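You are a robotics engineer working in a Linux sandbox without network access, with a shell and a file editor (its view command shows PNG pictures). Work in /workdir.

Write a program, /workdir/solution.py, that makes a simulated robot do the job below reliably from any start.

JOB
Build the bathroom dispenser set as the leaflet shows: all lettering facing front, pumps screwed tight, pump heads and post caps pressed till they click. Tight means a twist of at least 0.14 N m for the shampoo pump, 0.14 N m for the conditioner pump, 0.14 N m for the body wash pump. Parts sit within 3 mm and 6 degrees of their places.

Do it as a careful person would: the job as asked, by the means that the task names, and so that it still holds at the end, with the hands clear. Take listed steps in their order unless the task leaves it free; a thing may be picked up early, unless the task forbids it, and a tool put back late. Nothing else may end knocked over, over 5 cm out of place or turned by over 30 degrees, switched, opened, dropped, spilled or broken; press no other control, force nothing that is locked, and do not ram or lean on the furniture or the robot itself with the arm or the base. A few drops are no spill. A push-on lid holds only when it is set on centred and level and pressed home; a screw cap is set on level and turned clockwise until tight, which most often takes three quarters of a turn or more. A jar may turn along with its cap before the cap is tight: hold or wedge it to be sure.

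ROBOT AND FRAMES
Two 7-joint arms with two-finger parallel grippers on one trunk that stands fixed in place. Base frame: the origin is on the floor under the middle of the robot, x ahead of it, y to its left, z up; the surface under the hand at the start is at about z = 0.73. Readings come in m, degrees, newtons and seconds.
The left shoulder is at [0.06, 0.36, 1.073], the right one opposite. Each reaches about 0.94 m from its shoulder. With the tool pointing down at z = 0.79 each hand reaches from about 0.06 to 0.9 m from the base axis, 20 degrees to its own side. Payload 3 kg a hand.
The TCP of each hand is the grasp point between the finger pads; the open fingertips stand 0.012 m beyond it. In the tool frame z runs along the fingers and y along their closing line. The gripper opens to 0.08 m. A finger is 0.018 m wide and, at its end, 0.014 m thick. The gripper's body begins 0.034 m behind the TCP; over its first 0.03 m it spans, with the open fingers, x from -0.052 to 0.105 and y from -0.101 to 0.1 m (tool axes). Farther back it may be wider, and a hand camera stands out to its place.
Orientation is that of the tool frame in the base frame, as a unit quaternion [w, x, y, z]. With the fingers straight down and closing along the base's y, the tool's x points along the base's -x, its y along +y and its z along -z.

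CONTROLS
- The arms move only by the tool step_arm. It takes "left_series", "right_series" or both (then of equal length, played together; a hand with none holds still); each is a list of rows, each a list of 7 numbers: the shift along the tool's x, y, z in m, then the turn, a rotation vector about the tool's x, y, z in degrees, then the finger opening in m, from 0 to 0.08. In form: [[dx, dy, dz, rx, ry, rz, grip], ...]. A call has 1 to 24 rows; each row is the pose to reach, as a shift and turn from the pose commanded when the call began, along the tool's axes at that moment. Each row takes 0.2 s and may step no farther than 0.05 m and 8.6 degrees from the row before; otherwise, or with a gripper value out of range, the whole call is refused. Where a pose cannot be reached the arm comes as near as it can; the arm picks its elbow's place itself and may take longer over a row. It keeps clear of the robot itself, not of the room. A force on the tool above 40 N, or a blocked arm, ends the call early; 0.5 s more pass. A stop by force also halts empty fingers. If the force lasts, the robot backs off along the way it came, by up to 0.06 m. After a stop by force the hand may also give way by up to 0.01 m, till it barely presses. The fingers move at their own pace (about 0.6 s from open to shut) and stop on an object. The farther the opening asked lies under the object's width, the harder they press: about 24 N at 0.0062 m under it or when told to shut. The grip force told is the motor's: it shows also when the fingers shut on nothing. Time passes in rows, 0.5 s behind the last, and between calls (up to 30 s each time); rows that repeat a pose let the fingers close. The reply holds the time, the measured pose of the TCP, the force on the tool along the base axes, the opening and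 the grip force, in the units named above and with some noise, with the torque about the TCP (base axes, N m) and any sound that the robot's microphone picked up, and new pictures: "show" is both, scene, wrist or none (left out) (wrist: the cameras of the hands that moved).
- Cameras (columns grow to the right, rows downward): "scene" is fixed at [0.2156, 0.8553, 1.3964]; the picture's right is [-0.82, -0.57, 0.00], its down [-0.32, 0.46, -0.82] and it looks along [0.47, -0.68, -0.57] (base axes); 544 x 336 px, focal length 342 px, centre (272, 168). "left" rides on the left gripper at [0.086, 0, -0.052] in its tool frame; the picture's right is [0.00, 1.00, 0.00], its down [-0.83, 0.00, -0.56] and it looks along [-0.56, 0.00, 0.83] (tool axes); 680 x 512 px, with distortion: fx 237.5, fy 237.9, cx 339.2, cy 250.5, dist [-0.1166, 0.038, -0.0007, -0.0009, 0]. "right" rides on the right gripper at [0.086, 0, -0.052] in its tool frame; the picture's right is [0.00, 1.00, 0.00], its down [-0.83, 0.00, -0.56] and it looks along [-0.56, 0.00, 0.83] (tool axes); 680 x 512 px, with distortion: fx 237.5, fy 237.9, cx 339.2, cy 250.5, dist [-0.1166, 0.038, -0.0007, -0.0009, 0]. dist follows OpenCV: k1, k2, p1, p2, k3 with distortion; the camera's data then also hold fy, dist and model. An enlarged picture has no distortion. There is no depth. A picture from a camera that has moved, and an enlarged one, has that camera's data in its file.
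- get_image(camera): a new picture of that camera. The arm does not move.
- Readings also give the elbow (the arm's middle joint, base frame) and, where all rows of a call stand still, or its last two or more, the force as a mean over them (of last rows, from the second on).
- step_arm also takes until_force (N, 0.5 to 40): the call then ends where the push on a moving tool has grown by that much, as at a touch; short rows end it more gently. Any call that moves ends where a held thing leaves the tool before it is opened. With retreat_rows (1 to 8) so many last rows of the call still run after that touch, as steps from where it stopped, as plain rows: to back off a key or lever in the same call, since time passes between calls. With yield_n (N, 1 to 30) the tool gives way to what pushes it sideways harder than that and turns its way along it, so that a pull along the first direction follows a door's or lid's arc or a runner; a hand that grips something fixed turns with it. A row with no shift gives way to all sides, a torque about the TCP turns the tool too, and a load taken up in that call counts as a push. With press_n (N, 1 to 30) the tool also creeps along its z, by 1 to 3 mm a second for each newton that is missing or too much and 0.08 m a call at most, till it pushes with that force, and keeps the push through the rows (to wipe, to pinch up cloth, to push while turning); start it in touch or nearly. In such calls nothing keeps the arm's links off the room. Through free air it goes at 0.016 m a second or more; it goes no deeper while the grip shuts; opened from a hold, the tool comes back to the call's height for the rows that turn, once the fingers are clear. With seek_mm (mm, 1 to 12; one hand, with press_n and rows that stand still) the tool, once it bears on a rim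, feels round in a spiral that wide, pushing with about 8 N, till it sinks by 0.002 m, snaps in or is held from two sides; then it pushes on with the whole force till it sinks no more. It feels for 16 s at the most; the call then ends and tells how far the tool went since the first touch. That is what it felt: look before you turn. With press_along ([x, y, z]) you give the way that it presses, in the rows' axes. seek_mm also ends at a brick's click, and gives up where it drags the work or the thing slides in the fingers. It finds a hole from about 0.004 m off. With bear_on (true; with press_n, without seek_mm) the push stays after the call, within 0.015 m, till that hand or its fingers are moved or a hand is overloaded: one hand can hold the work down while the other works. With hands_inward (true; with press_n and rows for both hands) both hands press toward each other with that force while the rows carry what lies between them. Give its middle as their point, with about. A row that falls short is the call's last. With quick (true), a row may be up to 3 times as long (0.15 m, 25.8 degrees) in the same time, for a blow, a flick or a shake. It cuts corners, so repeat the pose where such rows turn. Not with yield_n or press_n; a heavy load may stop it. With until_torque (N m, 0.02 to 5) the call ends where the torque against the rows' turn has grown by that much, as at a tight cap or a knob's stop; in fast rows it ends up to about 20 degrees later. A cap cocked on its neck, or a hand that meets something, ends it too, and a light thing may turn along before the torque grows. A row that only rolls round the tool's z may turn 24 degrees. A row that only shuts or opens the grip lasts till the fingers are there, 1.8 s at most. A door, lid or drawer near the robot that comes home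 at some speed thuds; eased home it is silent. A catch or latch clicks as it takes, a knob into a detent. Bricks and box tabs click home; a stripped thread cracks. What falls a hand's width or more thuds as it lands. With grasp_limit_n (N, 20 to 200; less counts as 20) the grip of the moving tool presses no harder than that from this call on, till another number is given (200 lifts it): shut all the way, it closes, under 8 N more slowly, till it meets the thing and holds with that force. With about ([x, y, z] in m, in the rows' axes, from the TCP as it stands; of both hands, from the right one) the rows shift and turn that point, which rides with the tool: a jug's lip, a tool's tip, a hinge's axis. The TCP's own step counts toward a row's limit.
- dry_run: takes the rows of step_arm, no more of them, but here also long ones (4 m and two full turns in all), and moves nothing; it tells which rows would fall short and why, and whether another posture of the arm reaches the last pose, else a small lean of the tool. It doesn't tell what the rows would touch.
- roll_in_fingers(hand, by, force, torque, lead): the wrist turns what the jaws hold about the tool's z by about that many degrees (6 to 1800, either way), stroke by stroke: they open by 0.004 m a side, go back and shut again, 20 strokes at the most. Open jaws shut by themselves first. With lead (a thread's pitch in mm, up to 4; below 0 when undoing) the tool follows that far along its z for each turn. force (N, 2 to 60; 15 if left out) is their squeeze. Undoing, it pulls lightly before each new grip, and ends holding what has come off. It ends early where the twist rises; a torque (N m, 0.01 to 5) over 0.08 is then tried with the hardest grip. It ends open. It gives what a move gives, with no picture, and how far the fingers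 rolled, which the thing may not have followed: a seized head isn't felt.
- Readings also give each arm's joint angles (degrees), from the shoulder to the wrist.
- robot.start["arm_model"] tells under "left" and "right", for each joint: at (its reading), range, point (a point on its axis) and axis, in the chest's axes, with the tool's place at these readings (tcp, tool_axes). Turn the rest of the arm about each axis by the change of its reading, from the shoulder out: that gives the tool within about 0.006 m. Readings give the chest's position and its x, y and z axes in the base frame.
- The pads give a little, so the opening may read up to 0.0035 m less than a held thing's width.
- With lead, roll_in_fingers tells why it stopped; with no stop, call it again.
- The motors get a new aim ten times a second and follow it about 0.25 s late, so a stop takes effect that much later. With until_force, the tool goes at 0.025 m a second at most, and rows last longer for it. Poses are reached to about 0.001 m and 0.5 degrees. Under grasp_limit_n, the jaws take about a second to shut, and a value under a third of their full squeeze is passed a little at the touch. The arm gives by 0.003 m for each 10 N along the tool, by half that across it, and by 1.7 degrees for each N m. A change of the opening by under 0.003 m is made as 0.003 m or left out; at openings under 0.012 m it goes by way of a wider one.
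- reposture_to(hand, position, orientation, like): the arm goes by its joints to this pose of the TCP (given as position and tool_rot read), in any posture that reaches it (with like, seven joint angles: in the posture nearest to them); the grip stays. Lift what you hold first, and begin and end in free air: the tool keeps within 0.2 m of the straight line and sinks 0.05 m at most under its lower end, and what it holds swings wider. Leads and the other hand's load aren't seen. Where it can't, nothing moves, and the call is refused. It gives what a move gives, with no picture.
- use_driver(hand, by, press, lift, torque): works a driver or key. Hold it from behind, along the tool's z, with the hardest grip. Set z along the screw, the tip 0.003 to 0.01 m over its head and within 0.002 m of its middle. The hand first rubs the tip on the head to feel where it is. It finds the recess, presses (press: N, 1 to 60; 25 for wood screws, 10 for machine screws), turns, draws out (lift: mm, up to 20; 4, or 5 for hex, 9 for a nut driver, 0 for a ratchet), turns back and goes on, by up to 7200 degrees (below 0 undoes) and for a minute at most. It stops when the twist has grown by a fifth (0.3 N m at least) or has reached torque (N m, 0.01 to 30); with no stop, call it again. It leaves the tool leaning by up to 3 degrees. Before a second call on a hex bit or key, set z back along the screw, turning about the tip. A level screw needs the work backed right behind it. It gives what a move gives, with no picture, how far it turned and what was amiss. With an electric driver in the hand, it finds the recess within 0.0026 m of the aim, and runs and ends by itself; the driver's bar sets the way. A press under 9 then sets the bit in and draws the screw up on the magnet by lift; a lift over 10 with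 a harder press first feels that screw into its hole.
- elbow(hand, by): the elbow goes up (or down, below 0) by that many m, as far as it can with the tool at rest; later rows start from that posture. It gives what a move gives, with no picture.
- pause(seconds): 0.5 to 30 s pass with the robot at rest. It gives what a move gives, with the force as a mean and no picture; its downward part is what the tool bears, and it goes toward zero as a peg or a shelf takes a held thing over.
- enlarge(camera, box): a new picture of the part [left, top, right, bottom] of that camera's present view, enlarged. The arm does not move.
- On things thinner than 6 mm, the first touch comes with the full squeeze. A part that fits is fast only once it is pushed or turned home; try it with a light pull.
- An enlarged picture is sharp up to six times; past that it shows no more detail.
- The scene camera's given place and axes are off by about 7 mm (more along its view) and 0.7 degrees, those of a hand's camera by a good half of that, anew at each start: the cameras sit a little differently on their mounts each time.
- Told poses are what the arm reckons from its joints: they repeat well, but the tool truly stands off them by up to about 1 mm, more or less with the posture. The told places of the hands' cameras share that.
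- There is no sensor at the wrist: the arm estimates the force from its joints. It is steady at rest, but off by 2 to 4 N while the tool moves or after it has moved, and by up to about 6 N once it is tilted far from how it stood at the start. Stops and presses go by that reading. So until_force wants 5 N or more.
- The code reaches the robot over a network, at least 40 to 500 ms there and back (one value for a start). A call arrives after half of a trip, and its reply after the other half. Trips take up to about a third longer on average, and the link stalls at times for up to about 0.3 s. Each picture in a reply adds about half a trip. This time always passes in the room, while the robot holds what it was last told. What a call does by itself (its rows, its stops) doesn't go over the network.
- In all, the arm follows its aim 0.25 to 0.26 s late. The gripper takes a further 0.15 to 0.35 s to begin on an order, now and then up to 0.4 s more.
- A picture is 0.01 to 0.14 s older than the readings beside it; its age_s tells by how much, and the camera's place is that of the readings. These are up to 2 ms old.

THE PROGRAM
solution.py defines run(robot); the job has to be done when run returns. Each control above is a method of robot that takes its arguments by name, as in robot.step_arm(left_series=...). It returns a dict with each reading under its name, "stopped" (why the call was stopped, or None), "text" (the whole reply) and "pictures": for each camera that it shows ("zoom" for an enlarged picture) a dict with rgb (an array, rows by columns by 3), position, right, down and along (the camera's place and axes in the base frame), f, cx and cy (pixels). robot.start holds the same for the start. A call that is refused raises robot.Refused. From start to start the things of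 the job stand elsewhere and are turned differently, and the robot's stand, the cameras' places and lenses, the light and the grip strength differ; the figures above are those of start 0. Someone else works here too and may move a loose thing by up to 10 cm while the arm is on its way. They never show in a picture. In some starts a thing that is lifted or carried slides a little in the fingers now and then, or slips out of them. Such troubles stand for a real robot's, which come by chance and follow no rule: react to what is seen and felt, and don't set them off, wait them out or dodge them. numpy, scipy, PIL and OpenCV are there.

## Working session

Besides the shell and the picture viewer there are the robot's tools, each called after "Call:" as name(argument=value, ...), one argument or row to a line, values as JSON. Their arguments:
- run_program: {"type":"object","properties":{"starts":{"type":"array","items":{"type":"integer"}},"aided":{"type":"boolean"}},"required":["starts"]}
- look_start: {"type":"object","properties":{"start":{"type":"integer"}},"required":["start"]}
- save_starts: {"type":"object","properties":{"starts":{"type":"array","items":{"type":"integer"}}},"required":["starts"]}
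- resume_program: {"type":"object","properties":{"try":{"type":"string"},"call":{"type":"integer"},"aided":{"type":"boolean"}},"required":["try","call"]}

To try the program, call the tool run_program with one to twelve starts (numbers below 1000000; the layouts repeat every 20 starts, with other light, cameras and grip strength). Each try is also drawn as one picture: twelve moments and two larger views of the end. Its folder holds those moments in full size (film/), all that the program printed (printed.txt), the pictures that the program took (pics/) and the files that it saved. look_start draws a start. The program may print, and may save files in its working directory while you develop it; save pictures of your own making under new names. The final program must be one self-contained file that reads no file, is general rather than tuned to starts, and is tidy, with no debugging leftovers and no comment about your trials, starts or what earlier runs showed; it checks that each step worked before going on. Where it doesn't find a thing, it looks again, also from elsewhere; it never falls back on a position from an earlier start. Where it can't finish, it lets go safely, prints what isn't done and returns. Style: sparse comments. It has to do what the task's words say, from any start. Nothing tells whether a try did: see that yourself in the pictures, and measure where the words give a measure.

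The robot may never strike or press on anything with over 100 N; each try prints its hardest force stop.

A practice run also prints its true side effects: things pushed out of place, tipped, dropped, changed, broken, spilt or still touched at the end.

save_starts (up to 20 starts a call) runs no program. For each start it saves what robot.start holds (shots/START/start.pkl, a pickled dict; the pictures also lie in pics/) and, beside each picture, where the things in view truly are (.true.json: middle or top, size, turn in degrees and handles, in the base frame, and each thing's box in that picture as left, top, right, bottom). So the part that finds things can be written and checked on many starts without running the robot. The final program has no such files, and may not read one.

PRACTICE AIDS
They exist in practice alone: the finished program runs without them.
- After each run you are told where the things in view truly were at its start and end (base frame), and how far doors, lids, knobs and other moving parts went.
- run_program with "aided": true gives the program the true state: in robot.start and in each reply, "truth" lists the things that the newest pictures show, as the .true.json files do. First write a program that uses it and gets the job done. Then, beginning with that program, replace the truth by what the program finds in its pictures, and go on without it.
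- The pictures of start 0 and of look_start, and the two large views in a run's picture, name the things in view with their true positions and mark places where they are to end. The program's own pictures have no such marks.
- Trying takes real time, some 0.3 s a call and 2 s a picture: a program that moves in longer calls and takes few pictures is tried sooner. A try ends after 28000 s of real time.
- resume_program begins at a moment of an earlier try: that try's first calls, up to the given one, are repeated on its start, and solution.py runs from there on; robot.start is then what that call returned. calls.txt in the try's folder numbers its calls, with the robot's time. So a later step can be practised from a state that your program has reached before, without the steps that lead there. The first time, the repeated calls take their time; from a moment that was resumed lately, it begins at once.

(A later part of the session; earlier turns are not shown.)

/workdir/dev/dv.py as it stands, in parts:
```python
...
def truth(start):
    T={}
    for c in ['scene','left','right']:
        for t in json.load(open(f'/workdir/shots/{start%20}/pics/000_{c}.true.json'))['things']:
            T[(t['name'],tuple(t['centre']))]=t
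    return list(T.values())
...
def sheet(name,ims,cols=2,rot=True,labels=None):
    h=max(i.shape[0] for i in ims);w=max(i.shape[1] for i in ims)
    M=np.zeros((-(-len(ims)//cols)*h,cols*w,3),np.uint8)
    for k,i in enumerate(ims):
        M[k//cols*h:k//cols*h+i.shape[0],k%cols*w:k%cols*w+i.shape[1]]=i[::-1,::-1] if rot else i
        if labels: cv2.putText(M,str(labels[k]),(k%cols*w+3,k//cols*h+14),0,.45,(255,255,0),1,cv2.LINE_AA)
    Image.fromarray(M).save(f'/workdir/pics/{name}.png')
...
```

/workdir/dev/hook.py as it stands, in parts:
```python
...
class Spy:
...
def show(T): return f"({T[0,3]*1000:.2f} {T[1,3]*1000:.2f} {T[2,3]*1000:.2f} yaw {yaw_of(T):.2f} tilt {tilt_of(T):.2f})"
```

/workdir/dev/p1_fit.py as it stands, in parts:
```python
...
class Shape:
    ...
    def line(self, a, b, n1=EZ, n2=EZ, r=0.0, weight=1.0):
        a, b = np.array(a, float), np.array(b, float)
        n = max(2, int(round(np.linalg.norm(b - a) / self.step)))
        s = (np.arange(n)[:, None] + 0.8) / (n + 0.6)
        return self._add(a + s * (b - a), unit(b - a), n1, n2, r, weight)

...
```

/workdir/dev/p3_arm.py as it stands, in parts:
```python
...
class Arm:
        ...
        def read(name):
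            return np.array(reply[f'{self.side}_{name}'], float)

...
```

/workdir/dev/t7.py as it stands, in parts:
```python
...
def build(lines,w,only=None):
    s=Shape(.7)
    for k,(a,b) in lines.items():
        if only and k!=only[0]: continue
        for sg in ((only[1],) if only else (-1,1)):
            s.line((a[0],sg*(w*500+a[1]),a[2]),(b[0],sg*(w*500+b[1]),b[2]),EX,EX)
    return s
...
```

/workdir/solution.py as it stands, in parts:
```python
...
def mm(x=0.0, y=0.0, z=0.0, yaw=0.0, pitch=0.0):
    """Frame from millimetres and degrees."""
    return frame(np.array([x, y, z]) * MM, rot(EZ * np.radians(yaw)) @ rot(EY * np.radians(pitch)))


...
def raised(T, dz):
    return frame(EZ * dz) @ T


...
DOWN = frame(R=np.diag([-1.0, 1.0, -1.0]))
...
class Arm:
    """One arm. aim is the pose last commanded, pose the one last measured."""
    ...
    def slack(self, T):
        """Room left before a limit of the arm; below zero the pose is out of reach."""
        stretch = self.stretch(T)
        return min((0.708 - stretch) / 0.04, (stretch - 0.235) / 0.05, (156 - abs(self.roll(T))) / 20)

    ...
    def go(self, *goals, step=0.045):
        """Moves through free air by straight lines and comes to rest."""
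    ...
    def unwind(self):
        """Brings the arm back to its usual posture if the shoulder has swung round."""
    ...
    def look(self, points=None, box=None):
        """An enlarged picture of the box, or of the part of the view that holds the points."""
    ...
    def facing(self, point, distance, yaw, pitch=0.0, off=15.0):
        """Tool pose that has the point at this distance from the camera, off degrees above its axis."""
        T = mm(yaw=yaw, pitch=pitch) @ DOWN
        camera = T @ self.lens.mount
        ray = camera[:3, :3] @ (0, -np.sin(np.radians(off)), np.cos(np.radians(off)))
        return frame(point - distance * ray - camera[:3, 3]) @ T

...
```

```bash
cd /workdir/dev; cat p1_fit.py
```

```text
# ---------------------------------------------------------------- shapes and their fit to pictures

class Shape:
    """Edges and solids of a part; built in millimetres, kept in metres."""

    def __init__(self, step=3.0):
        self.step = step
        self.rows, self.boxes, self.tubes = [], [], []
        self._table = None

    def _add(self, P, T, n1, n2, r, weight):
        for row in zip(P, *(np.broadcast_to(v, P.shape) for v in (T, n1, n2))):
            self.rows.append(np.concatenate([row[0] * MM, *row[1:], [r * MM, weight]]))
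        return self

    def line(self, a, b, n1=EZ, n2=EZ, r=0.0, weight=1.0):
        a, b = np.array(a, float), np.array(b, float)
        n = max(2, int(round(np.linalg.norm(b - a) / self.step)))
        s = (np.arange(n)[:, None] + 0.8) / (n + 0.6)
        return self._add(a + s * (b - a), unit(b - a), n1, n2, r, weight)

    def ring(self, x, y, z, radius, up=1, out=0, r=0.0, weight=1.0):
        a = np.linspace(0, 2 * np.pi, max(24, int(6.3 * radius / self.step)), endpoint=False)
        e = np.stack([np.cos(a), np.sin(a), 0 * a], 1)
        P = np.array([x, y, z - up * r]) + e * (radius - r)
        return self._add(P, np.cross(EZ, e), EZ * up, e if out else EZ * up, r, weight)

    def window(self, x, y, z, w, d):
        c = [(x - w / 2, y - d / 2, z), (x + w / 2, y - d / 2, z), (x + w / 2, y + d / 2, z), (x - w / 2, y + d / 2, z)]
        for i in range(4):
            self.line(c[i - 1], c[i])
        return self

    def box(self, x, y, z0, z1, w, d, r=0.0, foot=0.0, weight=1.0):
        c, h = np.array([x, y, (z0 + z1) / 2]), np.array([w, d, z1 - z0]) / 2
        self.boxes.append((c * MM, (h - 0.3 * r - 0.1) * MM))
        for k, si, sj in itertools.product(range(3), (-1, 1), (-1, 1)):
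            n1, n2 = np.eye(3)[k - 1] * si, np.eye(3)[k - 2] * sj
            share = weight * (foot if min(n1[2], n2[2]) < 0 else 1.0)
            if share:
                mid, half = c + (n1 + n2) * (h - r), np.eye(3)[k] * (h - r)
                self.line(mid - half, mid + half, n1, n2, r, share)
        return self

    def tube(self, x, y, z0, z1, radius, r=0.0, top=1.0, foot=0.0, weight=1.0):
        self.tubes.append(np.array([x, y, z0 + 0.3 * r + 0.1, z1 - 0.3 * r - 0.1, radius - 0.3 * r - 0.15]) * MM)
        self.line((x, y, z0 + r), (x, y, z1 - r), ZERO, ZERO, radius, weight)
        for z, up, share in ((z1, 1, top), (z0, -1, foot)):
            if share:
                self.ring(x, y, z, radius, up, 1, r, share * weight)
        return self

    def hides(self, P, eye):
        """Which points lie behind a solid as seen from eye (own frame)."""
        D = eye - P
        D = np.where(np.abs(D) < 1e-9, 1e-9, D)
        hit = np.zeros(len(P), bool)
        for c, h in self.boxes:
            a, b = (c - h - P) / D, (c + h - P) / D
            hit |= np.maximum(np.minimum(a, b).max(1), 0) < np.minimum(np.maximum(a, b).min(1), 1)
        for x, y, z0, z1, radius in self.tubes:
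            Q = P[:, :2] - (x, y)
            dd, qd = (D[:, :2] ** 2).sum(1), (Q * D[:, :2]).sum(1)
            root = np.sqrt(np.maximum(qd ** 2 - dd * ((Q ** 2).sum(1) - radius ** 2), 0))
            a, b = (z0 - P[:, 2]) / D[:, 2], (z1 - P[:, 2]) / D[:, 2]
            near = np.maximum(np.maximum((-qd - root) / dd, np.minimum(a, b)), 0)
            hit |= near < np.minimum(np.minimum((-qd + root) / dd, np.maximum(a, b)), 1)
        return hit

    def distance(self, P):
        """Signed distance of the points (own frame) to the nearest solid."""
        spans = [np.abs(P - c) - h for c, h in self.boxes]
        for x, y, z0, z1, radius in self.tubes:
            spans.append(np.stack([np.hypot(P[:, 0] - x, P[:, 1] - y) - radius,
                                   np.abs(P[:, 2] - (z0 + z1) / 2) - (z1 - z0) / 2], 1))
        return np.min([np.linalg.norm(np.maximum(s, 0), axis=1) + np.minimum(s.max(1), 0) for s in spans], 0)

    def outline(self, eye):
        """Points, tangents and weights of the edges that show from eye (own frame)."""
        if self._table is None:
            self._table = np.array(self.rows)
        E = self._table
        P, T, n1, n2, r, w = E[:, :3], E[:, 3:6], E[:, 6:9], E[:, 9:12], E[:, 12:13], E[:, 13]
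        ray = unit(eye - P)
        side = unit(np.cross(T, ray))
        steep = np.abs((T * ray).sum(1)) < 0.97
        sharp = (r[:, 0] == 0) & (np.maximum((n1 * ray).sum(1), (n2 * ray).sum(1)) > 0.05)
        keep = [(P, sharp)]
        for s in (side, -side):
            keep.append((P + r * s, (r[:, 0] > 0) & (np.minimum((s * n1).sum(1), (s * n2).sum(1)) > -1e-6)))
        index = np.concatenate([np.nonzero(k & steep)[0] for _, k in keep])
        Q = np.concatenate([q[k & steep] for q, k in keep])
        seen = ~self.hides(Q, eye)
        return Q[seen], T[index][seen], w[index][seen]


class Lens:
    """A hand camera's told mount, and what the true one differs by."""
    SPREAD = np.array([3e-3] * 3 + [6e-3] * 3)

    def __init__(self, mount):
        self.mount, self.error = mount, np.zeros(6)


def camera_axes(pic):
    u, _, vt = np.linalg.svd(np.array([pic['right'], pic['down'], pic['along']], float).T)
    return u @ vt


class View:
    """An undistorted picture, taken by a hand whose TCP stood at tcp."""

    def __init__(self, pic, lens, tcp, opening):
        self.rgb, self.lens, self.opening = pic['rgb'], lens, opening
        self.f, self.centre = float(pic['f']), np.array([pic['cx'], pic['cy']], float)
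        self.tool = frame(tcp, camera_axes(pic) @ lens.mount[:3, :3].T)
        self.told = self.tool @ lens.mount
        self.size = np.array(self.rgb.shape[1::-1])
        self._blurs = {}

    def tone(self, blur=0.8):
        if blur not in self._blurs:
            self._blurs[blur] = cv2.GaussianBlur(self.rgb.astype(np.float32), (0, 0), blur)
        return self._blurs[blur]

    def pose(self, error=None):
        return nudged(self.told, self.lens.error if error is None else error)

    def eye(self):
        return self.pose()[:3, 3]

    def project(self, P, error=None):
        Q = apply(inv(self.pose(error)), P)
        return self.centre + self.f * Q[..., :2] / np.maximum(Q[..., 2:], 1e-3)

    def scale(self, P):
        """Pixels to the metre at P."""
        return self.f / max(apply(inv(self.pose()), P)[2], 0.02)

    def shows(self, P, margin=3):
        uv = self.project(P)
        ok = ((uv > margin) & (uv < self.size - 1 - margin)).all(-1)
        if self.opening is not None:
            back = inv(self.tool)
            ok &= ~hand_screen(round(self.opening, 3)).hides(apply(back, P), apply(back, self.eye()))
        return ok

    def edges(self, shape, T, others=()):
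        """The shape's visible edge points: own frame, pixels, pixel normals, weights."""
        eye = self.eye()
        Q, D, w = shape.outline(apply(inv(T), eye))
        P = apply(T, Q)
        ok = self.shows(P)
        for other, O in others:
            ok &= ~other.hides(apply(inv(O), P), apply(inv(O), eye))
        uv = self.project(P[ok])
        along = unit(self.project(apply(T, Q[ok] + 1e-4 * D[ok])) - uv)
        return Q[ok], uv, along[:, ::-1] * (1, -1), w[ok]


def sample(img, uv):
    flat = np.asarray(uv, np.float32).reshape(-1, 2)
    padded = np.resize(flat, (len(flat) // 1024 + 1, 1024, 2))
    out = cv2.remap(img, padded, None, cv2.INTER_LINEAR, borderMode=cv2.BORDER_REPLICATE)
    return out.reshape((-1,) + img.shape[2:])[:len(flat)].reshape(np.shape(uv)[:-1] + img.shape[2:])


def find_edges(view, uv, normal, reach):
    """Offsets (px) of the likeliest edges along the normals, and the trust in each."""
    n = int(np.ceil(reach)) + 1
    across = uv[:, None] + np.arange(-n - 1, n + 2)[None, :, None] * normal[:, None]
    along = (normal[:, ::-1] * (1, -1))[:, None]
    strip = sum(sample(view.tone(), across + k * along) for k in (-1.5, 0, 1.5)) / 3
    g = np.sqrt((((strip[:, 2:] - strip[:, :-2]) / 2) ** 2).mean(-1))
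    d = np.arange(-n + 1, n)
    mid = g[:, 1:-1]
    strength = ((mid >= g[:, :-2]) & (mid > g[:, 2:])) * mid / (strip[:, 2:-2].mean(-1) + 14)
    merit = strength / (strength + 0.06) * np.exp(-0.5 * (d / (0.7 * reach)) ** 2)
    k, i = merit.argmax(1), np.arange(len(uv))
    a, b, c = g[i, k], g[i, k + 1], g[i, k + 2]
    offset = d[k] + np.clip(0.5 * (c - a) / np.maximum(2 * b - a - c, 1e-6), -0.5, 0.5)
    return offset, strength[i, k] ** 2 / (strength[i, k] ** 2 + 0.03 ** 2)


class Sight:
    """A shape at a pose in some views. spread tells how far each of its six degrees of
    freedom may give (m, rad); others are the (shape, pose) pairs that may hide it."""

    def __init__(self, shape, pose, views, spread, others=(), weight=1.0):
        self.shape, self.pose, self.views, self.others, self.weight = shape, pose, views, others, weight
        self.spread = np.array(spread, float)
        self.share = 0.0


def refine(sights, reach=(3, 2, 1.2, 0.8, 0.6), lens=None):
    """Moves the sights (and the lens, if given) onto the edges within reach (mm) of them.
    Leaves in each sight the share of its outline that was found."""
    spread = np.concatenate([s.spread for s in sights] + [Lens.SPREAD if lens else np.zeros(6)])
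    active = np.nonzero(spread)[0]
    x = np.concatenate([np.zeros(6 * len(sights)), lens.error if lens else np.zeros(6)])
    starts = [s.pose for s in sights]
    for span in reach:
        found, totals = [], np.full(len(sights), 1e-9)
        for k, sight in enumerate(sights):
            for view in sight.views:
                Q, uv, normal, w = view.edges(sight.shape, sight.pose, sight.others)
                if len(Q):
                    px = max(1.5, span * MM * view.scale(apply(sight.pose, Q.mean(0))))
                    offset, trust = find_edges(view, uv, normal, px)
                    found.append((k, view, Q, uv + offset[:, None] * normal, normal, w * trust, px))
                    totals[k] += w.sum()
        if not found:
            return

        def misses(x):
            poses = [nudged(T, x[6 * k:6 * k + 6]) for k, T in enumerate(starts)]
            return np.concatenate([((v.project(apply(poses[k], Q), x[-6:] if lens else None) - goal) * n).sum(1)
                                   for k, v, Q, goal, n, _, _ in found])

        owner = np.concatenate([np.full(len(f[2]), f[0]) for f in found])
        trust = np.concatenate([f[5] for f in found])
        width = np.concatenate([np.full(len(f[2]), 0.4 * f[6]) for f in found])
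        weight = trust * np.array([s.weight for s in sights])[owner] / (3 * width) ** 2
        e = misses(x)
        J = np.stack([(misses(x + 1e-6 * np.eye(len(x))[i]) - e) / 1e-6 for i in active], 1)
        step = np.zeros(len(active))
        for _ in range(6):
            W = weight / (1 + ((e + J @ step) / width) ** 2) ** 2
            H = J.T @ (J * W[:, None]) + np.diag(spread[active] ** -2)
            step = -np.linalg.solve(H, J.T @ (W * e) + x[active] / spread[active] ** 2)
        x[active] += step
        near = trust * (np.abs(e + J @ step) < 2 * width)
        for k, sight in enumerate(sights):
            sight.pose = nudged(starts[k], x[6 * k:6 * k + 6])
            sight.share = near[owner == k].sum() / totals[k]
        if lens:
            lens.error = x[-6:].copy()


def fit(shape, pose, views, spread=(1, 1, 0, 0, 0, 1), reach=(3, 2, 1.2, 0.8, 0.6), others=()):
    sight = Sight(shape, pose, views, spread, others)
    refine([sight], reach)
    return sight.pose, sight.share


def search(shape, poses, views, span, step, others=(), keep=1):
    """Best poses among those given, each shifted level by up to span (mm). Returns (score, pose) pairs."""
    ticks = np.arange(-int(span / step), int(span / step) + 1) * step * MM
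    shifts = np.array([(x, y, 0) for x in ticks for y in ticks])
    slopes = []
    for view in views:
        blur = round(max(0.8, 0.45 * step * MM * view.scale(poses[0][:3, 3])), 1)
        tone = np.log(view.tone(blur) + 14)
        gx, gy = (cv2.Sobel(tone, -1, *k, ksize=1) * (blur + 0.6) / 2.8 for k in ((1, 0), (0, 1)))
        tensor = np.stack([(gx * gx).mean(2), 2 * (gx * gy).mean(2), (gy * gy).mean(2)], -1)
        slopes.append(tensor / (tensor[..., :1] + tensor[..., 2:] + 0.03 ** 2))
    ranked = []
    for T in poses:
        score, total = np.zeros(len(shifts)), 1e-9
        for view, slope in zip(views, slopes):
            Q, _, n, w = view.edges(shape, T, others)
            some = slice(None, None, len(Q) // 200 + 1)
            Q, n, w = Q[some], n[some], w[some]
            if len(Q):
                uv = view.project(apply(T, Q)[None] + shifts[:, None])
                cos2 = np.stack([n[:, 0] ** 2 - n[:, 1] ** 2, 2 * n[:, 0] * n[:, 1], n[:, 1] ** 2 - n[:, 0] ** 2], 1)
                score += np.einsum('spk,pk->s', sample(slope, uv), cos2 * w[:, None])
                total += w.sum()
        ranked.append((score.max() / total, frame(shifts[score.argmax()]) @ T))
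    return sorted(ranked, key=lambda pair: -pair[0])[:keep]
```

```bash
cd /workdir/dev; cat p3_arm.py; cat hook.py; cat dv.py; cat x5.py
```

```text
# ---------------------------------------------------------------- the arms

def finger_edges(opening):
    """Edges of the two fingers as the hand camera sees them, in the tool frame."""
    shape = Shape(0.7)
    for a, b in (((7.40, 2.5, 10.67), (7.40, 7.0, 10.67)), ((-9.00, 1.5, -5.40), (-9.00, 6.0, -5.40)),
                 ((9.12, 9.36, -4.8), (8.89, 9.45, 7.7)), ((7.0, 7.92, -6.25), (-7.0, 7.93, -6.24)),
                 ((8.93, 14.38, -3.8), (8.73, 14.42, 7.2)), ((9.09, 16.34, -7.34), (9.89, 21.63, -16.41)),
                 ((-9.16, 8.99, -7.58), (-9.83, 14.08, -16.54))):
        for side in (-1, 1):
            shape.line(*[(x, side * (opening * 500 + y), z) for x, y, z in (a, b)], EX, EX)
    return shape


@functools.lru_cache(maxsize=None)
def hand_screen(opening):
    """The parts of the hand that hide things from its own camera."""
    shape, half = Shape(100).box(0, 0, -100, -33, 46, 206), opening * 500
    for side in (-1, 1):
        shape.box(0, side * (half + 7.5), -7, 12.5, 20, 16).box(0, side * (half + 15), -20, -6, 22, 18)
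        shape.box(0, side * (half + 21), -35, -19, 23, 16)
    return shape


def skin(x0, x1, y0, y1, z0, z1, step):
    """Points on the faces of a box (mm in, m out)."""
    axes = [np.linspace(a, b, int(np.ceil(abs(b - a) / step)) + 1) for a, b in ((x0, x1), (y0, y1), (z0, z1))]
    grid = np.stack(np.meshgrid(*axes, indexing='ij'), -1)
    shell = np.ones(grid.shape[:3], bool)
    shell[1:-1, 1:-1, 1:-1] = False
    return grid[shell] * MM


@functools.lru_cache(maxsize=None)
def hand_skin(opening):
    """Points on the hand's surface, in the tool frame."""
    half = opening * 500
    parts = [skin(-22, 22, -102, 102, -100, -34, 8), skin(-30, 30, -102, 102, -140, -100, 14),
             skin(-52, -28, -17, 17, -85, -46, 8), skin(70, 105, -16, 16, -68, -34, 8),
             skin(22, 70, -6, 6, -100, -55, 12)]
    turn = np.linspace(0, 2 * np.pi, 24, endpoint=False)
    for z, radius in ((-100, 45), (-115, 45), (-130, 45), (-150, 47), (-180, 55), (-220, 60), (-270, 60)):
        parts.append(np.stack([radius * np.cos(turn), radius * np.sin(turn), 0 * turn + z], 1) * MM)
    for side in (-1, 1):
        for y0, y1, z0, z1 in ((0, 14.5, -6, 11.5), (8, 22, -18, -12), (14, 28, -34, -26)):
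            parts.append(skin(-9, 9, side * (half + y0), side * (half + y1), z0, z1, 5))
    return np.concatenate(parts)


def closing_yaw(T):
    return np.degrees(np.arctan2(-T[0, 1], T[1, 1]))


class Arm:
    """One arm. aim is the pose last commanded, pose the one last measured."""

    def __init__(self, robot, side):
        self.robot, self.side, self.sign = robot, side, 1 if side == 'left' else -1
        start = robot.start
        self.note(start)
        self.aim, self.samples = self.pose, 3
        self.opening = round(self.width, 3)
        self.shoulder = np.array(start['chest position']) + start['arm_model'][side]['point'][0]
        pic = start['pictures'][side]
        self.lens = Lens(inv(self.pose) @ frame(pic['position'], camera_axes(pic)))
        self.matrix = np.array([[pic['f'], 0, pic['cx']], [0, pic.get('fy', pic['f']), pic['cy']], [0, 0, 1]])
        self.dist = np.array(pic.get('dist', np.zeros(5)), float)
        self.size = np.array(pic['rgb'].shape[1::-1])

    def note(self, reply):
        def read(name):
            return np.array(reply[f'{self.side}_{name}'], float)

        self.pose = frame(read('position'), Rotation.from_quat(np.roll(read('tool_rot'), -1)).as_matrix())
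        self.force, self.torque, self.joints = read('wrist_force'), read('torque'), read('joint angles')
        self.width, self.squeeze = float(read('gripper_width')), float(read('gripper_force'))
        self.reply = reply
        return reply

    def resync(self):
        self.aim, self.samples = self.pose, 1

    # ---- reach

    def bearing(self, T):
        d = T[:3, 3] - 0.2 * T[:3, 2] - self.shoulder
        return np.degrees(np.arctan2(d[1], d[0]))

    def roll(self, T):
        """How far the last joint stands from the middle of its range at this pose."""
        return wrap(closing_yaw(T) - self.bearing(T) + 45 * self.sign)

    def stretch(self, T):
        """Distance from the shoulder to the wrist."""
        d = T[:3, 3] - 0.207 * T[:3, 2] - self.shoulder
        along = d @ T[:3, 2]
        return np.hypot(along, np.linalg.norm(d - along * T[:3, 2]) - 0.088)

    def slack(self, T):
        """Room left before a limit of the arm; below zero the pose is out of reach."""
        stretch = self.stretch(T)
        return min((0.708 - stretch) / 0.04, (stretch - 0.235) / 0.05, (156 - abs(self.roll(T))) / 20)

    # ---- motion

    def line(self, start, goal, step=0.045, eased=True):
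        """Poses from start to goal, turning the way that the last joint allows."""
        yaws = [self.roll(T) + self.bearing(T) - 45 * self.sign for T in (start, goal)]
        leans = [rot(-EZ * np.radians(yaw)) @ T[:3, :3] for yaw, T in zip(yaws, (start, goal))]
        swing = rotvec(leans[0].T @ leans[1])
        shift = goal[:3, 3] - start[:3, 3]
        size = max(np.linalg.norm(shift) / step, (abs(yaws[1] - yaws[0]) + np.degrees(np.linalg.norm(swing))) / 8.2)
        eased = eased and size > 0.6
        count = max(1, int(np.ceil(size * (1.5 if eased else 1))))
        s = np.arange(1, count + 1) / count
        return [frame(start[:3, 3] + k * shift,
                      rot(EZ * np.radians(yaws[0] + k * (yaws[1] - yaws[0]))) @ leans[0] @ rot(k * swing))
                for k in (s * s * (3 - 2 * s) if eased else s)]

    def rows(self, poses):
        back = inv(self.aim)
        return [[round(float(v), 5) for v in (*D[:3, 3], *np.degrees(rotvec(D[:3, :3])), self.opening)]
                for D in (back @ T for T in poses)]

    def play(self, poses, **options):
        """Runs through the poses. Returns why it stopped, or None."""
        for first in range(0, len(poses), 21):
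            chunk = poses[first:first + 21]
            reply = self.note(self.robot.step_arm(**{self.side + '_series': self.rows(chunk)}, **options))
            if reply['stopped'] or 'press_n' in options or 'yield_n' in options:
                self.resync()
                return reply['stopped']
            self.aim = chunk[-1]
        return None

    def go(self, *goals, step=0.045):
        """Moves through free air by straight lines and comes to rest."""
        poses = [self.aim]
        for goal in goals:
            if max(np.array(apart(poses[-1], goal)) / (1e-4, 0.02)) > 1:
                poses += self.line(poses[-1], goal, step)
        stopped = self.play(poses[1:] + [poses[-1]] * 3)
        if stopped:
            raise Trouble(f'the {self.side} arm was stopped: {stopped}')
        off, turn = apart(self.pose, self.aim)
        if off > 0.008 or turn > 2.5:
            self.resync()
            raise Trouble(f'the {self.side} arm fell short by {off / MM:.0f} mm and {turn:.0f} degrees')
        if abs(self.force[2]) < 8:
            self.samples = min(self.samples + 1, 6)
            D = inv(self.aim) @ self.pose
            self.aim = nudged(self.aim, np.concatenate([D[:3, 3], rotvec(D[:3, :3])]) / self.samples)

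    def grip(self, opening, **options):
        self.opening = float(np.clip(opening, 0, 0.08))
        self.play([self.aim] * 4, **options)

    def rest(self, seconds=0.5):
        self.note(self.robot.pause(seconds=seconds))

    def unwind(self):
        """Brings the arm back to its usual posture if the shoulder has swung round."""
        if max(abs(self.joints[0]), abs(self.joints[2])) > 95:
            like = [-self.sign * self.bearing(self.aim), 5, 0, 125, 0, 55, self.sign * self.roll(self.aim) - 45]
            x, y, z, w = Rotation.from_matrix(self.aim[:3, :3]).as_quat()
            try:
                self.note(self.robot.reposture_to(hand=self.side, position=self.aim[:3, 3].tolist(),
                                                  orientation=[float(v) for v in (w, x, y, z)],
                                                  like=[float(v) for v in like]))
            except self.robot.Refused:
                return
            self.samples = 2

    # ---- seeing

    def look(self, points=None, box=None):
        """An enlarged picture of the box, or of the part of the view that holds the points."""
        if box is None:
            Q = apply(inv(nudged(self.pose @ self.lens.mount, self.lens.error)), points)
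            Q = np.c_[np.clip(Q[:, :2] / np.maximum(Q[:, 2:], 0.01), -1.7, 1.7), np.ones(len(Q))]
            uv = cv2.projectPoints(Q, ZERO, ZERO, self.matrix, self.dist)[0].reshape(-1, 2)
            low, high = np.clip(uv.min(0), 0, self.size), np.clip(uv.max(0), 0, self.size)
            half = self.size / 2 * np.clip(((high - low + 8) / self.size).max(), 1 / 6, 1)
            middle = np.clip((low + high) / 2, half, self.size - half)
            box = [*(middle - half), *(middle + half)]
        reply = self.robot.enlarge(camera=self.side, box=[int(round(v)) for v in box])
        return View(reply['pictures']['zoom'], self.lens, self.pose[:3, 3], self.width)

    def facing(self, point, distance, yaw, pitch=0.0, off=15.0):
        """Tool pose that has the point at this distance from the camera, off degrees above its axis."""
        T = mm(yaw=yaw, pitch=pitch) @ DOWN
        camera = T @ self.lens.mount
        ray = camera[:3, :3] @ (0, -np.sin(np.radians(off)), np.cos(np.radians(off)))
        return frame(point - distance * ray - camera[:3, 3]) @ T

# ---- dev hooks
import pickle, time, os
_n=[0]; _calls=[0]; TAG=['']; TRUTH={}
_look=Arm.look
def _look2(self,*a,**k):
    v=_look(self,*a,**k); _n[0]+=1
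    v.name=f'v{_n[0]:03d}'
    pickle.dump(dict(pic=dict(v.pic_raw,rgb=None),tcp=v.tool[:3,3],opening=v.opening,mount=self.lens.mount,error=self.lens.error.copy(),side=self.side,tag=TAG[0],call=_calls[0],joints=self.joints),open(v.name+'.pkl','wb'))
    return v
Arm.look=_look2
_vi=View.__init__
def _vi2(self,pic,*a,**k):
    _vi(self,pic,*a,**k); self.pic_raw={k:v for k,v in pic.items() if k!='rgb'}
View.__init__=_vi2
class Spy:
    def __init__(s,r): s.r=r; s.start=r.start; s.Refused=r.Refused; s.t=0; s.took(r.start)
    def took(s,r):
        s.t=r.get('time_s',s.t)
        for t in r.get('truth') or []:
            TRUTH[t['name']]=t
    def __getattr__(s,n):
        f=getattr(s.r,n)
        def g(**k):
            r=f(**k); _calls[0]+=1; s.took(r); return r
        return g
def show(T): return f"({T[0,3]*1000:.2f} {T[1,3]*1000:.2f} {T[2,3]*1000:.2f} yaw {yaw_of(T):.2f} tilt {tilt_of(T):.2f})"
import pickle,glob,os,sys,json,time
for f in sorted(glob.glob('/workdir/dev/p[0-9]*_*.py')): exec(compile(open(f).read(),f,'exec'))
from PIL import Image
def rundir(n): return n if isinstance(n,str) else glob.glob(f'/workdir/runs/{n:03d}_*')[0]
def views(run,tag=None,shared=True,nums=None):
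    run=rundir(run); out=[]; lenses={}
    pngs=sorted(glob.glob(run+'/pics/*_zoom.png'),key=lambda f:int(os.path.basename(f).split('_')[0]))
    fs=sorted(glob.glob(run+'/v[0-9]*.pkl'),key=lambda f:int(os.path.basename(f)[1:-4]))
    pngs=pngs[len(pngs)-len(fs):]
    for k,(f,png) in enumerate(zip(fs,pngs)):
        if nums and k+1 not in nums: continue
        d=pickle.load(open(f,'rb'))
        if tag and not any(d['tag'].startswith(t) for t in ([tag] if isinstance(tag,str) else tag)): continue
        L=lenses.setdefault(d['side'],Lens(d['mount'])) if shared else Lens(d['mount'])
        L.error=d['error']
        v=View(dict(d['pic'],rgb=np.array(Image.open(png).convert('RGB'))),L,d['tcp'],d['opening']); v.d=d; v.tag=d['tag']; v.side=d['side']; v.num=k+1
        out.append(v)
    return out
def truth(start):
    T={}
    for c in ['scene','left','right']:
        for t in json.load(open(f'/workdir/shots/{start%20}/pics/000_{c}.true.json'))['things']:
            T[(t['name'],tuple(t['centre']))]=t
    return list(T.values())
def draw(view,items=(),scale=1,others=()):
    im=cv2.resize(view.rgb,None,fx=scale,fy=scale,interpolation=cv2.INTER_CUBIC if scale>1 else cv2.INTER_AREA)
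    im=(255*(im/255.)**0.8).astype(np.uint8)
    for shape,T in items:
        Q,uv,n,w=view.edges(shape,T,others)
        for p in uv: cv2.circle(im,tuple(np.round(((p+.5)*scale-.5)*16).astype(int)),11,(255,0,0),-1,cv2.LINE_AA,4)
    return im
def sheet(name,ims,cols=2,rot=True,labels=None):
    h=max(i.shape[0] for i in ims);w=max(i.shape[1] for i in ims)
    M=np.zeros((-(-len(ims)//cols)*h,cols*w,3),np.uint8)
    for k,i in enumerate(ims):
        M[k//cols*h:k//cols*h+i.shape[0],k%cols*w:k%cols*w+i.shape[1]]=i[::-1,::-1] if rot else i
        if labels: cv2.putText(M,str(labels[k]),(k%cols*w+3,k//cols*h+14),0,.45,(255,255,0),1,cv2.LINE_AA)
    Image.fromarray(M).save(f'/workdir/pics/{name}.png')
def show(T): return f"({T[0,3]*1000:.2f} {T[1,3]*1000:.2f} {T[2,3]*1000:.2f} yaw {yaw_of(T):.2f} tilt {tilt_of(T):.2f})"
def dims(make,par,sets,names=None,iters=6,reach=0.8,verbose=True,free=(1,1,0,0,0,1)):
    from scipy.spatial import cKDTree
    par=dict(par); names=names or list(par)
    for it in range(iters):
        sh=make(**par); rows=[];Js=[];Ws=[]
        shs={k:make(**{**par,k:par[k]+1e-3}) for k in names}
        for S in sets:
            S[0],q=fit(sh,S[0],S[1],free,(reach,reach)); T=S[0]
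            for v in S[1]:
                Q,uv,n,w=v.edges(sh,T)
                if not len(Q): continue
                px=max(1.5,reach*MM*v.scale(T[:3,3])); off,tr=find_edges(v,uv,n,px); J=[]
                for k in names:
                    Q2,uv2,_,_=v.edges(shs[k],T)
                    d,i=cKDTree(Q2).query(Q); uv2=np.where(d[:,None]<1e-5,uv2[i],uv)
                    J.append(((uv2-uv)*n).sum(1)/1e-3)
                Js.append(np.array(J).T);rows.append(off);Ws.append(np.c_[w*tr,np.full(len(w),px*.4)])
        J=np.vstack(Js);e=np.concatenate(rows);W0=np.vstack(Ws);d=np.zeros(len(names))
        for _ in range(8):
            W=W0[:,0]/(1+((e-J@d)/W0[:,1])**2)**2
            d=np.linalg.solve(J.T@(J*W[:,None])+0.3*np.eye(len(d)),J.T@(W*e))
        for k,x in zip(names,d): par[k]+=x
    if verbose: print({k:round(float(v),2) for k,v in par.items()},'rms',np.sqrt((W*(e-J@d)**2).sum()/W.sum()).round(3))
    return par
def run(robot):
    robot=Spy(robot); t0=time.time()
    L,R=Arm(robot,'left'),Arm(robot,'right')
    R.go(mm(560,-450,1080,0,10)@DOWN)
    for arm,ys in ((L,(0,250,500)),(R,(-450,-250,-50))):
        for y in ys:
            TAG[0]='survey'
            arm.go(mm(560,y,1080,0,10)@DOWN)
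            arm.look(box=[130,25,550,340])
            if abs(y)==250:
                TAG[0]='whole'; arm.look(box=[0,0,680,512])
                TAG[0]='fingers'; arm.look(box=[170,290,510,440])
            print(arm.joints,arm.stretch(arm.pose),arm.roll(arm.pose),show(inv(arm.aim)@arm.pose))
    print(time.time()-t0)
```

```bash
cd /workdir/dev; cat t2.py; ls /workdir/runs /workdir/pics /workdir/shots/0 /workdir/shots/0/pics; python3 -c "
exec(open('dv.py').read())
for t in truth(0): print(t)
"
```

```text
from dv import *
import time
def stand(bh=8,br=1.5,ky=15,kw=182,kd=58,kh=33,pw=50.4,pitch=62,ry=-43,rw=183,rd=10,rh=17,sw=52,sd=5.4,px=107,pr=6,ph=108,nr=4,nh=128):
    s=Shape(4).box(0,0,0,bh,240,100,br,foot=.3).box(0,ky,bh,kh,kw,kd).box(0,ry,bh,rh,rw,rd)
    for i in (-1,0,1): s.window(i*pitch,ky,kh,pw,pw).window(i*pitch,ry,rh,sw,sd)
    for i in (-1,1): s.tube(i*px,ky,bh,ph,pr).tube(i*px,ky,ph,nh,nr,1.)
    return s
if __name__=='__main__':
    import inspect
    par={k:v.default for k,v in inspect.signature(stand).parameters.items()}
    L=Lens(); V=[LV(f'../runs/004_start0/stand{i}.pkl',L) for i in range(7)]
    sh=stand(); T0=mm(662,17,730,-174)
    Ts=[]
    for v in V:
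        t=time.time()
        sc,T=search(sh,[T0@mm(yaw=a) for a in(-1.5,0,1.5)],[v],10,1.5)[0]
        T2,q=fit(sh,T,[v],free=(1,1,.01,.01,.01,1))
        print(round(sc,2),show(T),show(T2),round(q,2),round(time.time()-t,2))
    T,q=fit(sh,T0,V,free=(1,1,0,0,0,1),lenses=[L],reach=(8,6,5,4,3,3,2,2,1.2,1,.8))
    print(show(T),q,L.error*1000)
    S=[[T,V]]
    par=dims(stand,par,S,lenses=[L],reach=1.2,iters=4)
    par=dims(stand,par,S,lenses=[L],reach=.7,iters=8,free=(1,1,1,0,0,1))
    sh=stand(**par);T=S[0][0];print(show(T),L.error*1000)
    for v in V:
        T2,q=fit(sh,T,[v],free=(1,1,1,0,0,1),reach=(1,.7,.5)); print(show(T2),round(q,2))
    sheet('a',[draw(v,[(sh,T)]) for v in [V[2],V[3],V[0],V[6]]])
    pickle.dump(L.error,open('L0.pkl','wb'))
/workdir/pics:
a.png
b.png
c.png
leaf.png
scenes0.png
scenes1.png

/workdir/runs:
002_start0
003_start0
004_start0
005_start0
006_start0
007_start0
008_start0
009_start0

/workdir/shots/0:
pics
start.pkl

/workdir/shots/0/pics:
000_left.json
000_left.png
000_left.true.json
000_right.json
000_right.png
000_right.true.json
000_scene.json
000_scene.png
000_scene.true.json
{'name': 'dispenser stand', 'centre': [0.662, 0.017, 0.794], 'size': [0.24, 0.1, 0.128], 'yaw': -174.0, 'tilt': 0, 'foot_top_z': [0.73, 0.858], 'box': [440, 187, 535, 352]}
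{'name': 'shampoo bottle', 'centre': [0.559, 0.572, 0.791], 'size': [0.048, 0.048, 0.122], 'yaw': 22.0, 'tilt': 0, 'foot_top_z': [0.73, 0.852]}
{'name': 'shampoo name plate', 'centre': [0.592, 0.309, 0.748], 'size': [0.05, 0.004, 0.028], 'yaw': -83.0, 'tilt': 0, 'foot_top_z': [0.734, 0.762], 'box': [640, 219, 706, 231]}
{'name': 'conditioner bottle', 'centre': [0.753, 0.161, 0.791], 'size': [0.048, 0.048, 0.122], 'yaw': 62.0, 'tilt': 0, 'foot_top_z': [0.73, 0.852], 'box': [510, 277, 578, 344]}
{'name': 'conditioner name plate', 'centre': [0.602, 0.228, 0.748], 'size': [0.05, 0.004, 0.028], 'yaw': -83.0, 'tilt': 0, 'foot_top_z': [0.734, 0.762], 'box': [588, 225, 635, 236]}
{'name': 'body wash bottle', 'centre': [0.813, 0.582, 0.791], 'size': [0.048, 0.048, 0.122], 'yaw': -77.0, 'tilt': 0, 'foot_top_z': [0.73, 0.852], 'box': [685, 299, 870, 382]}
{'name': 'body wash name plate', 'centre': [0.582, 0.391, 0.748], 'size': [0.05, 0.004, 0.028], 'yaw': -83.0, 'tilt': 0, 'foot_top_z': [0.734, 0.762], 'box': [704, 209, 815, 225]}
{'name': 'lock bar', 'centre': [0.723, 0.38, 0.746], 'size': [0.24, 0.04, 0.008], 'yaw': -77.0, 'tilt': 0, 'foot_top_z': [0.742, 0.75], 'box': [571, 262, 762, 304]}
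{'name': 'shampoo pump', 'centre': [0.782, -0.137, 0.806], 'size': [0.032, 0.032, 0.121], 'yaw': -73.0, 'tilt': 0, 'foot_top_z': [0.746, 0.867], 'box': [385, 305, 406, 363]}
{'name': 'shampoo pump head', 'centre': [0.652, -0.248, 0.74], 'size': [0.024, 0.048, 0.02], 'yaw': -107.0, 'tilt': 0, 'foot_top_z': [0.73, 0.75], 'box': [322, 242, 337, 266]}
{'name': 'conditioner pump', 'centre': [0.798, -0.193, 0.806], 'size': [0.032, 0.032, 0.121], 'yaw': -73.0, 'tilt': 0, 'foot_top_z': [0.746, 0.867], 'box': [353, 311, 373, 369]}
{'name': 'conditioner pump head', 'centre': [0.622, -0.089, 0.74], 'size': [0.024, 0.048, 0.02], 'yaw': -111.0, 'tilt': 0, 'foot_top_z': [0.73, 0.75], 'box': [416, 226, 438, 252]}
{'name': 'body wash pump', 'centre': [0.815, -0.249, 0.806], 'size': [0.032, 0.032, 0.121], 'yaw': -73.0, 'tilt': 0, 'foot_top_z': [0.746, 0.867], 'box': [322, 317, 340, 374]}
{'name': 'body wash pump head', 'centre': [0.547, -0.153, 0.74], 'size': [0.024, 0.048, 0.02], 'yaw': -24.0, 'tilt': 0, 'foot_top_z': [0.73, 0.75], 'box': [379, 186, 410, 206]}
{'name': 'post cap', 'centre': [0.712, -0.186, 0.739], 'size': [0.018, 0.018, 0.019], 'yaw': -58.0, 'tilt': 0, 'foot_top_z': [0.73, 0.749], 'box': [360, 271, 370, 284]}
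{'name': 'post cap', 'centre': [0.716, -0.076, 0.739], 'size': [0.018, 0.018, 0.019], 'yaw': -90.0, 'tilt': 0, 'foot_top_z': [0.73, 0.749], 'box': [417, 273, 428, 285]}
```

View /workdir/start0/pics/000_scene.png

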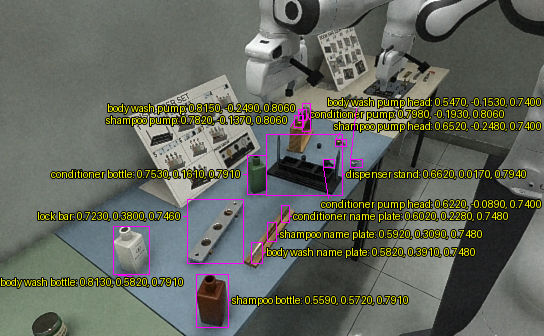

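```bash
cd /workdir/dev; cat > lay.py <<'EOF'
from dv import *
ims=[]
for s in range(20):
    im=np.full((260,480,3),235,np.uint8)
    def P(x,y): return (int(round((0.68-y)*400*16)),int(round((0.98-x)*400*16)))
    for t in truth(s):
        c=np.array(t['centre'][:2]); w,d=t['size'][:2]; a=np.radians(t['yaw'])
        R=np.array([[np.cos(a),-np.sin(a)],[np.sin(a),np.cos(a)]])
        pts=[c+R@np.array(q)*1 for q in ((-w/2,-d/2),(w/2,-d/2),(w/2,d/2),(-w/2,d/2))]
        n=t['name']; col=(140,70,20) if 'shampoo' in n else (0,140,0) if 'cond' in n else (120,120,255) if 'body' in n else (0,0,0)
        cv2.polylines(im,[np.array([P(*p) for p in pts])],True,col,1,cv2.LINE_AA,4)
        if 'stand' in n or 'bottle' in n or 'head' in n: cv2.line(im,P(*pts[0]),P(*pts[1]),(255,0,0),2,cv2.LINE_AA,4)
    for y in (.36,-.36): cv2.circle(im,P(.06,y),int(.79*400*16),(180,180,180),1,cv2.LINE_AA,4)
    for x in (.4,.6,.8): cv2.line(im,P(x,.68),P(x,.65),(0,0,0),1,cv2.LINE_AA,4)
    cv2.rectangle(im,(0,0),(479,259),(0,0,0))
    cv2.putText(im,str(s),(5,15),0,.5,(0,0,0))
    ims.append(im)
sheet('lay',ims,4,rot=False)
EOF
python3 lay.py
```

```text
(no output)
```

View /workdir/pics/lay.png

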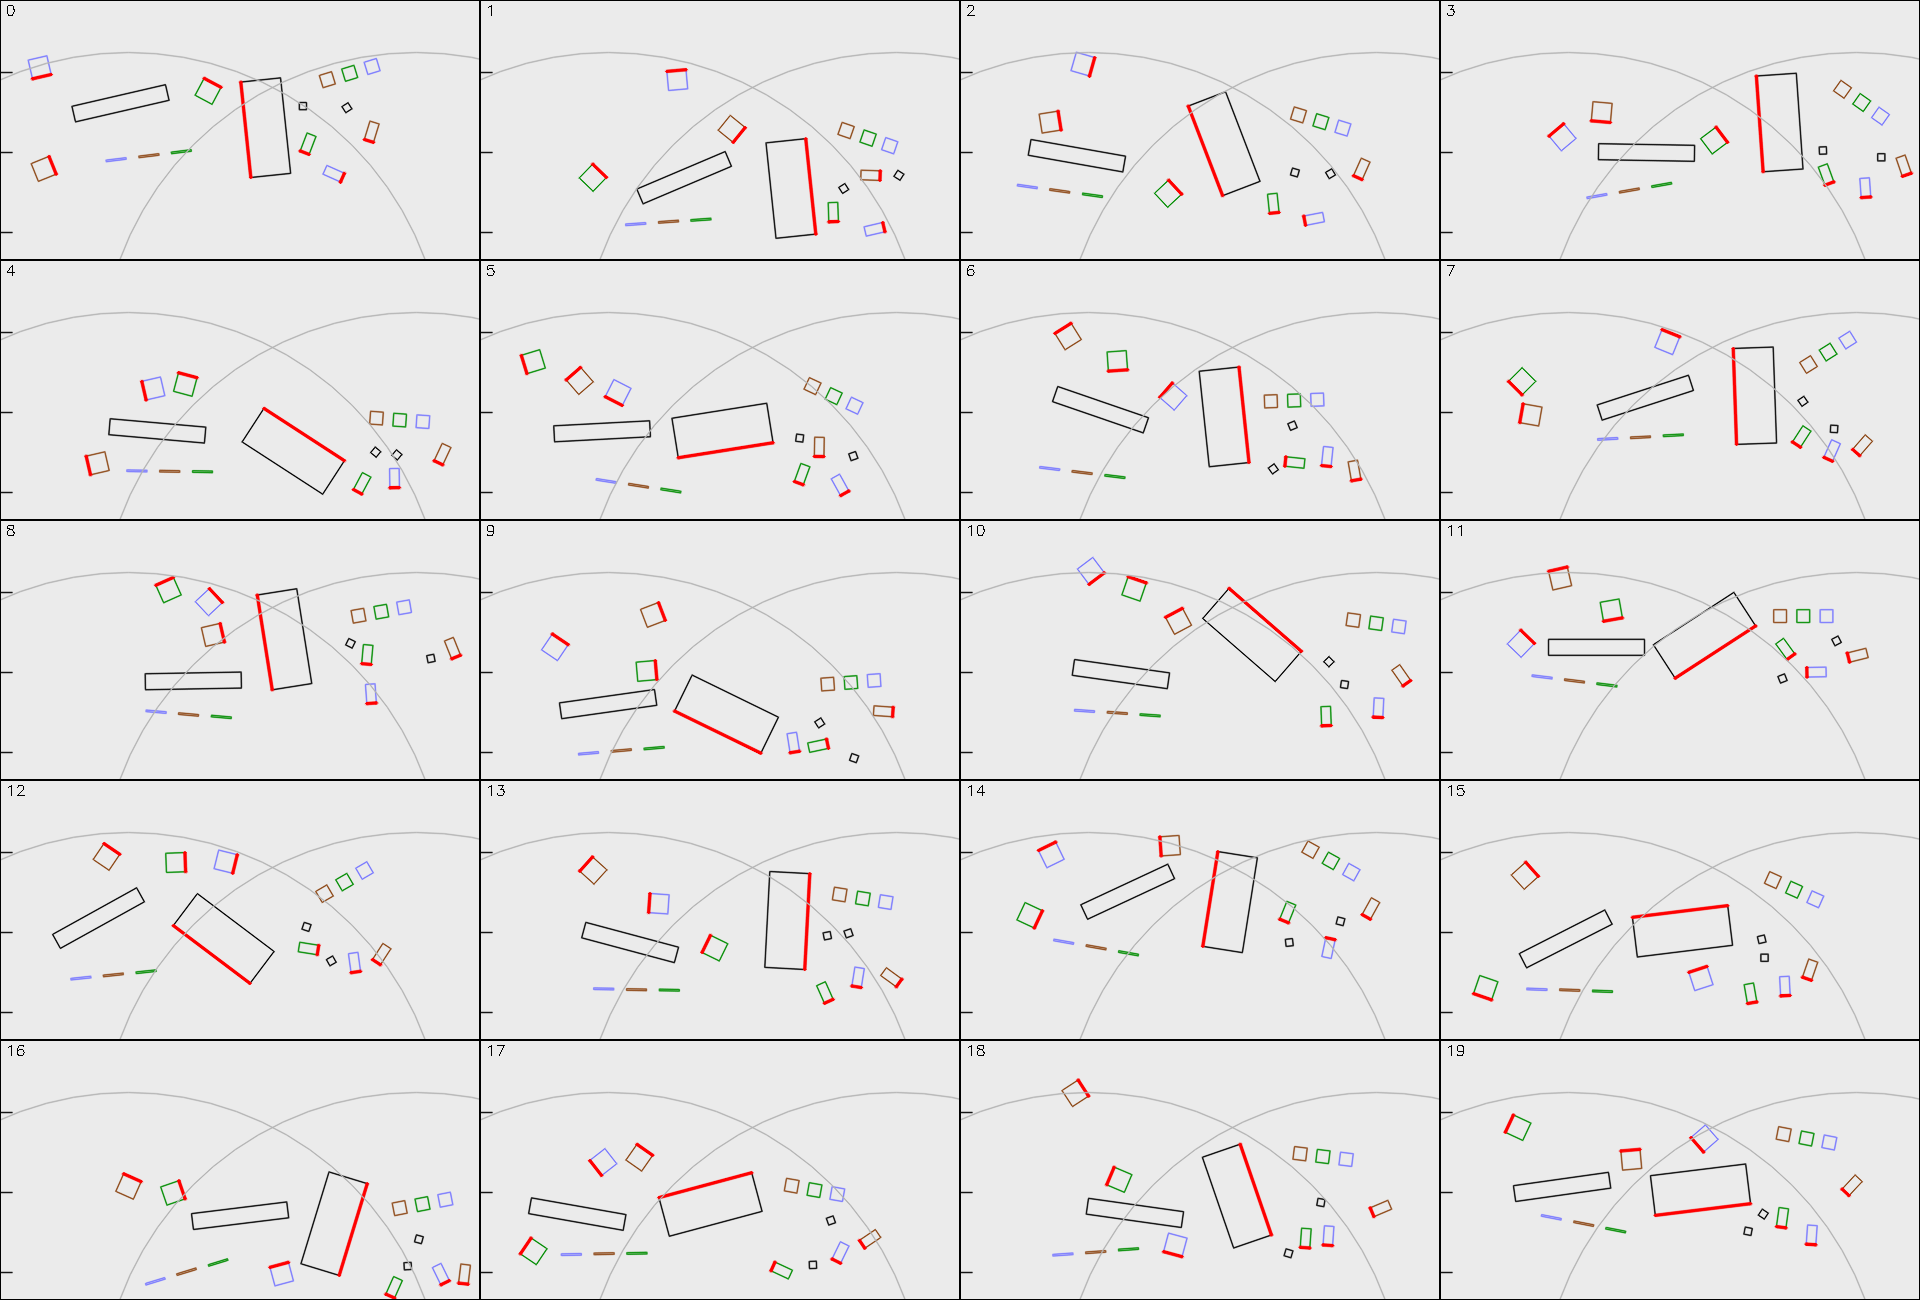

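```bash
cd /workdir/dev; cat > build.sh <<'EOF'
#!/bin/bash
# usage: build.sh [extra files...]   (no extras = production)
cd /workdir/dev
cat p[0-9]*_*.py "$@" > ../solution.py
python3 -m pyflakes ../solution.py 2>/dev/null | head
python3 -c "import ast;ast.parse(open('/workdir/solution.py').read())" && wc -l ../solution.py
EOF
chmod +x build.sh
cat > x6.py <<'EOF'
def run(robot):
    robot=Spy(robot); t0=time.time()
    L,R=Arm(robot,'left'),Arm(robot,'right')
    st=None
    for arm,other,ys,ys2 in ((R,L,(-480,-280,-80),(-120,-380)),(L,R,(520,300,80),(140,440))):
        other.go(mm(480,other.sign*450,1090)@DOWN)
        for x,y in [(500,y) for y in ys]+[(720,y) for y in ys2]:
            TAG[0]='survey' if x==500 else 'far'
            arm.go(mm(x,y,1090)@DOWN); arm.unwind()
            arm.look(box=[120,0,560,330])
        TAG[0]='fingers'; arm.look(box=[170,290,510,440])
        st=np.array(TRUTH['dispenser stand']['centre']); st[2]=0.76
        b=np.degrees(np.arctan2(st[1]-arm.shoulder[1],st[0]-arm.shoulder[0]))
        for dy in (-90,0,70):
            T=arm.facing(st,0.27,b+dy*arm.sign,0,15)
            print(arm.side,dy,show(T),arm.slack(T))
            if arm.slack(T)<0: continue
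            try:
                arm.go(raised(T,0.0)); arm.unwind()
            except Trouble as e: print(e); continue
            TAG[0]='stand'; arm.look(st+np.array([[x,y,z] for x in(-.11,.11) for y in (-.11,.11) for z in (-.03,.03)]))
        arm.go(raised(arm.aim,0.06))
    print(time.time()-t0)
EOF
./build.sh hook.py x6.py
```

```text
598 ../solution.py
```

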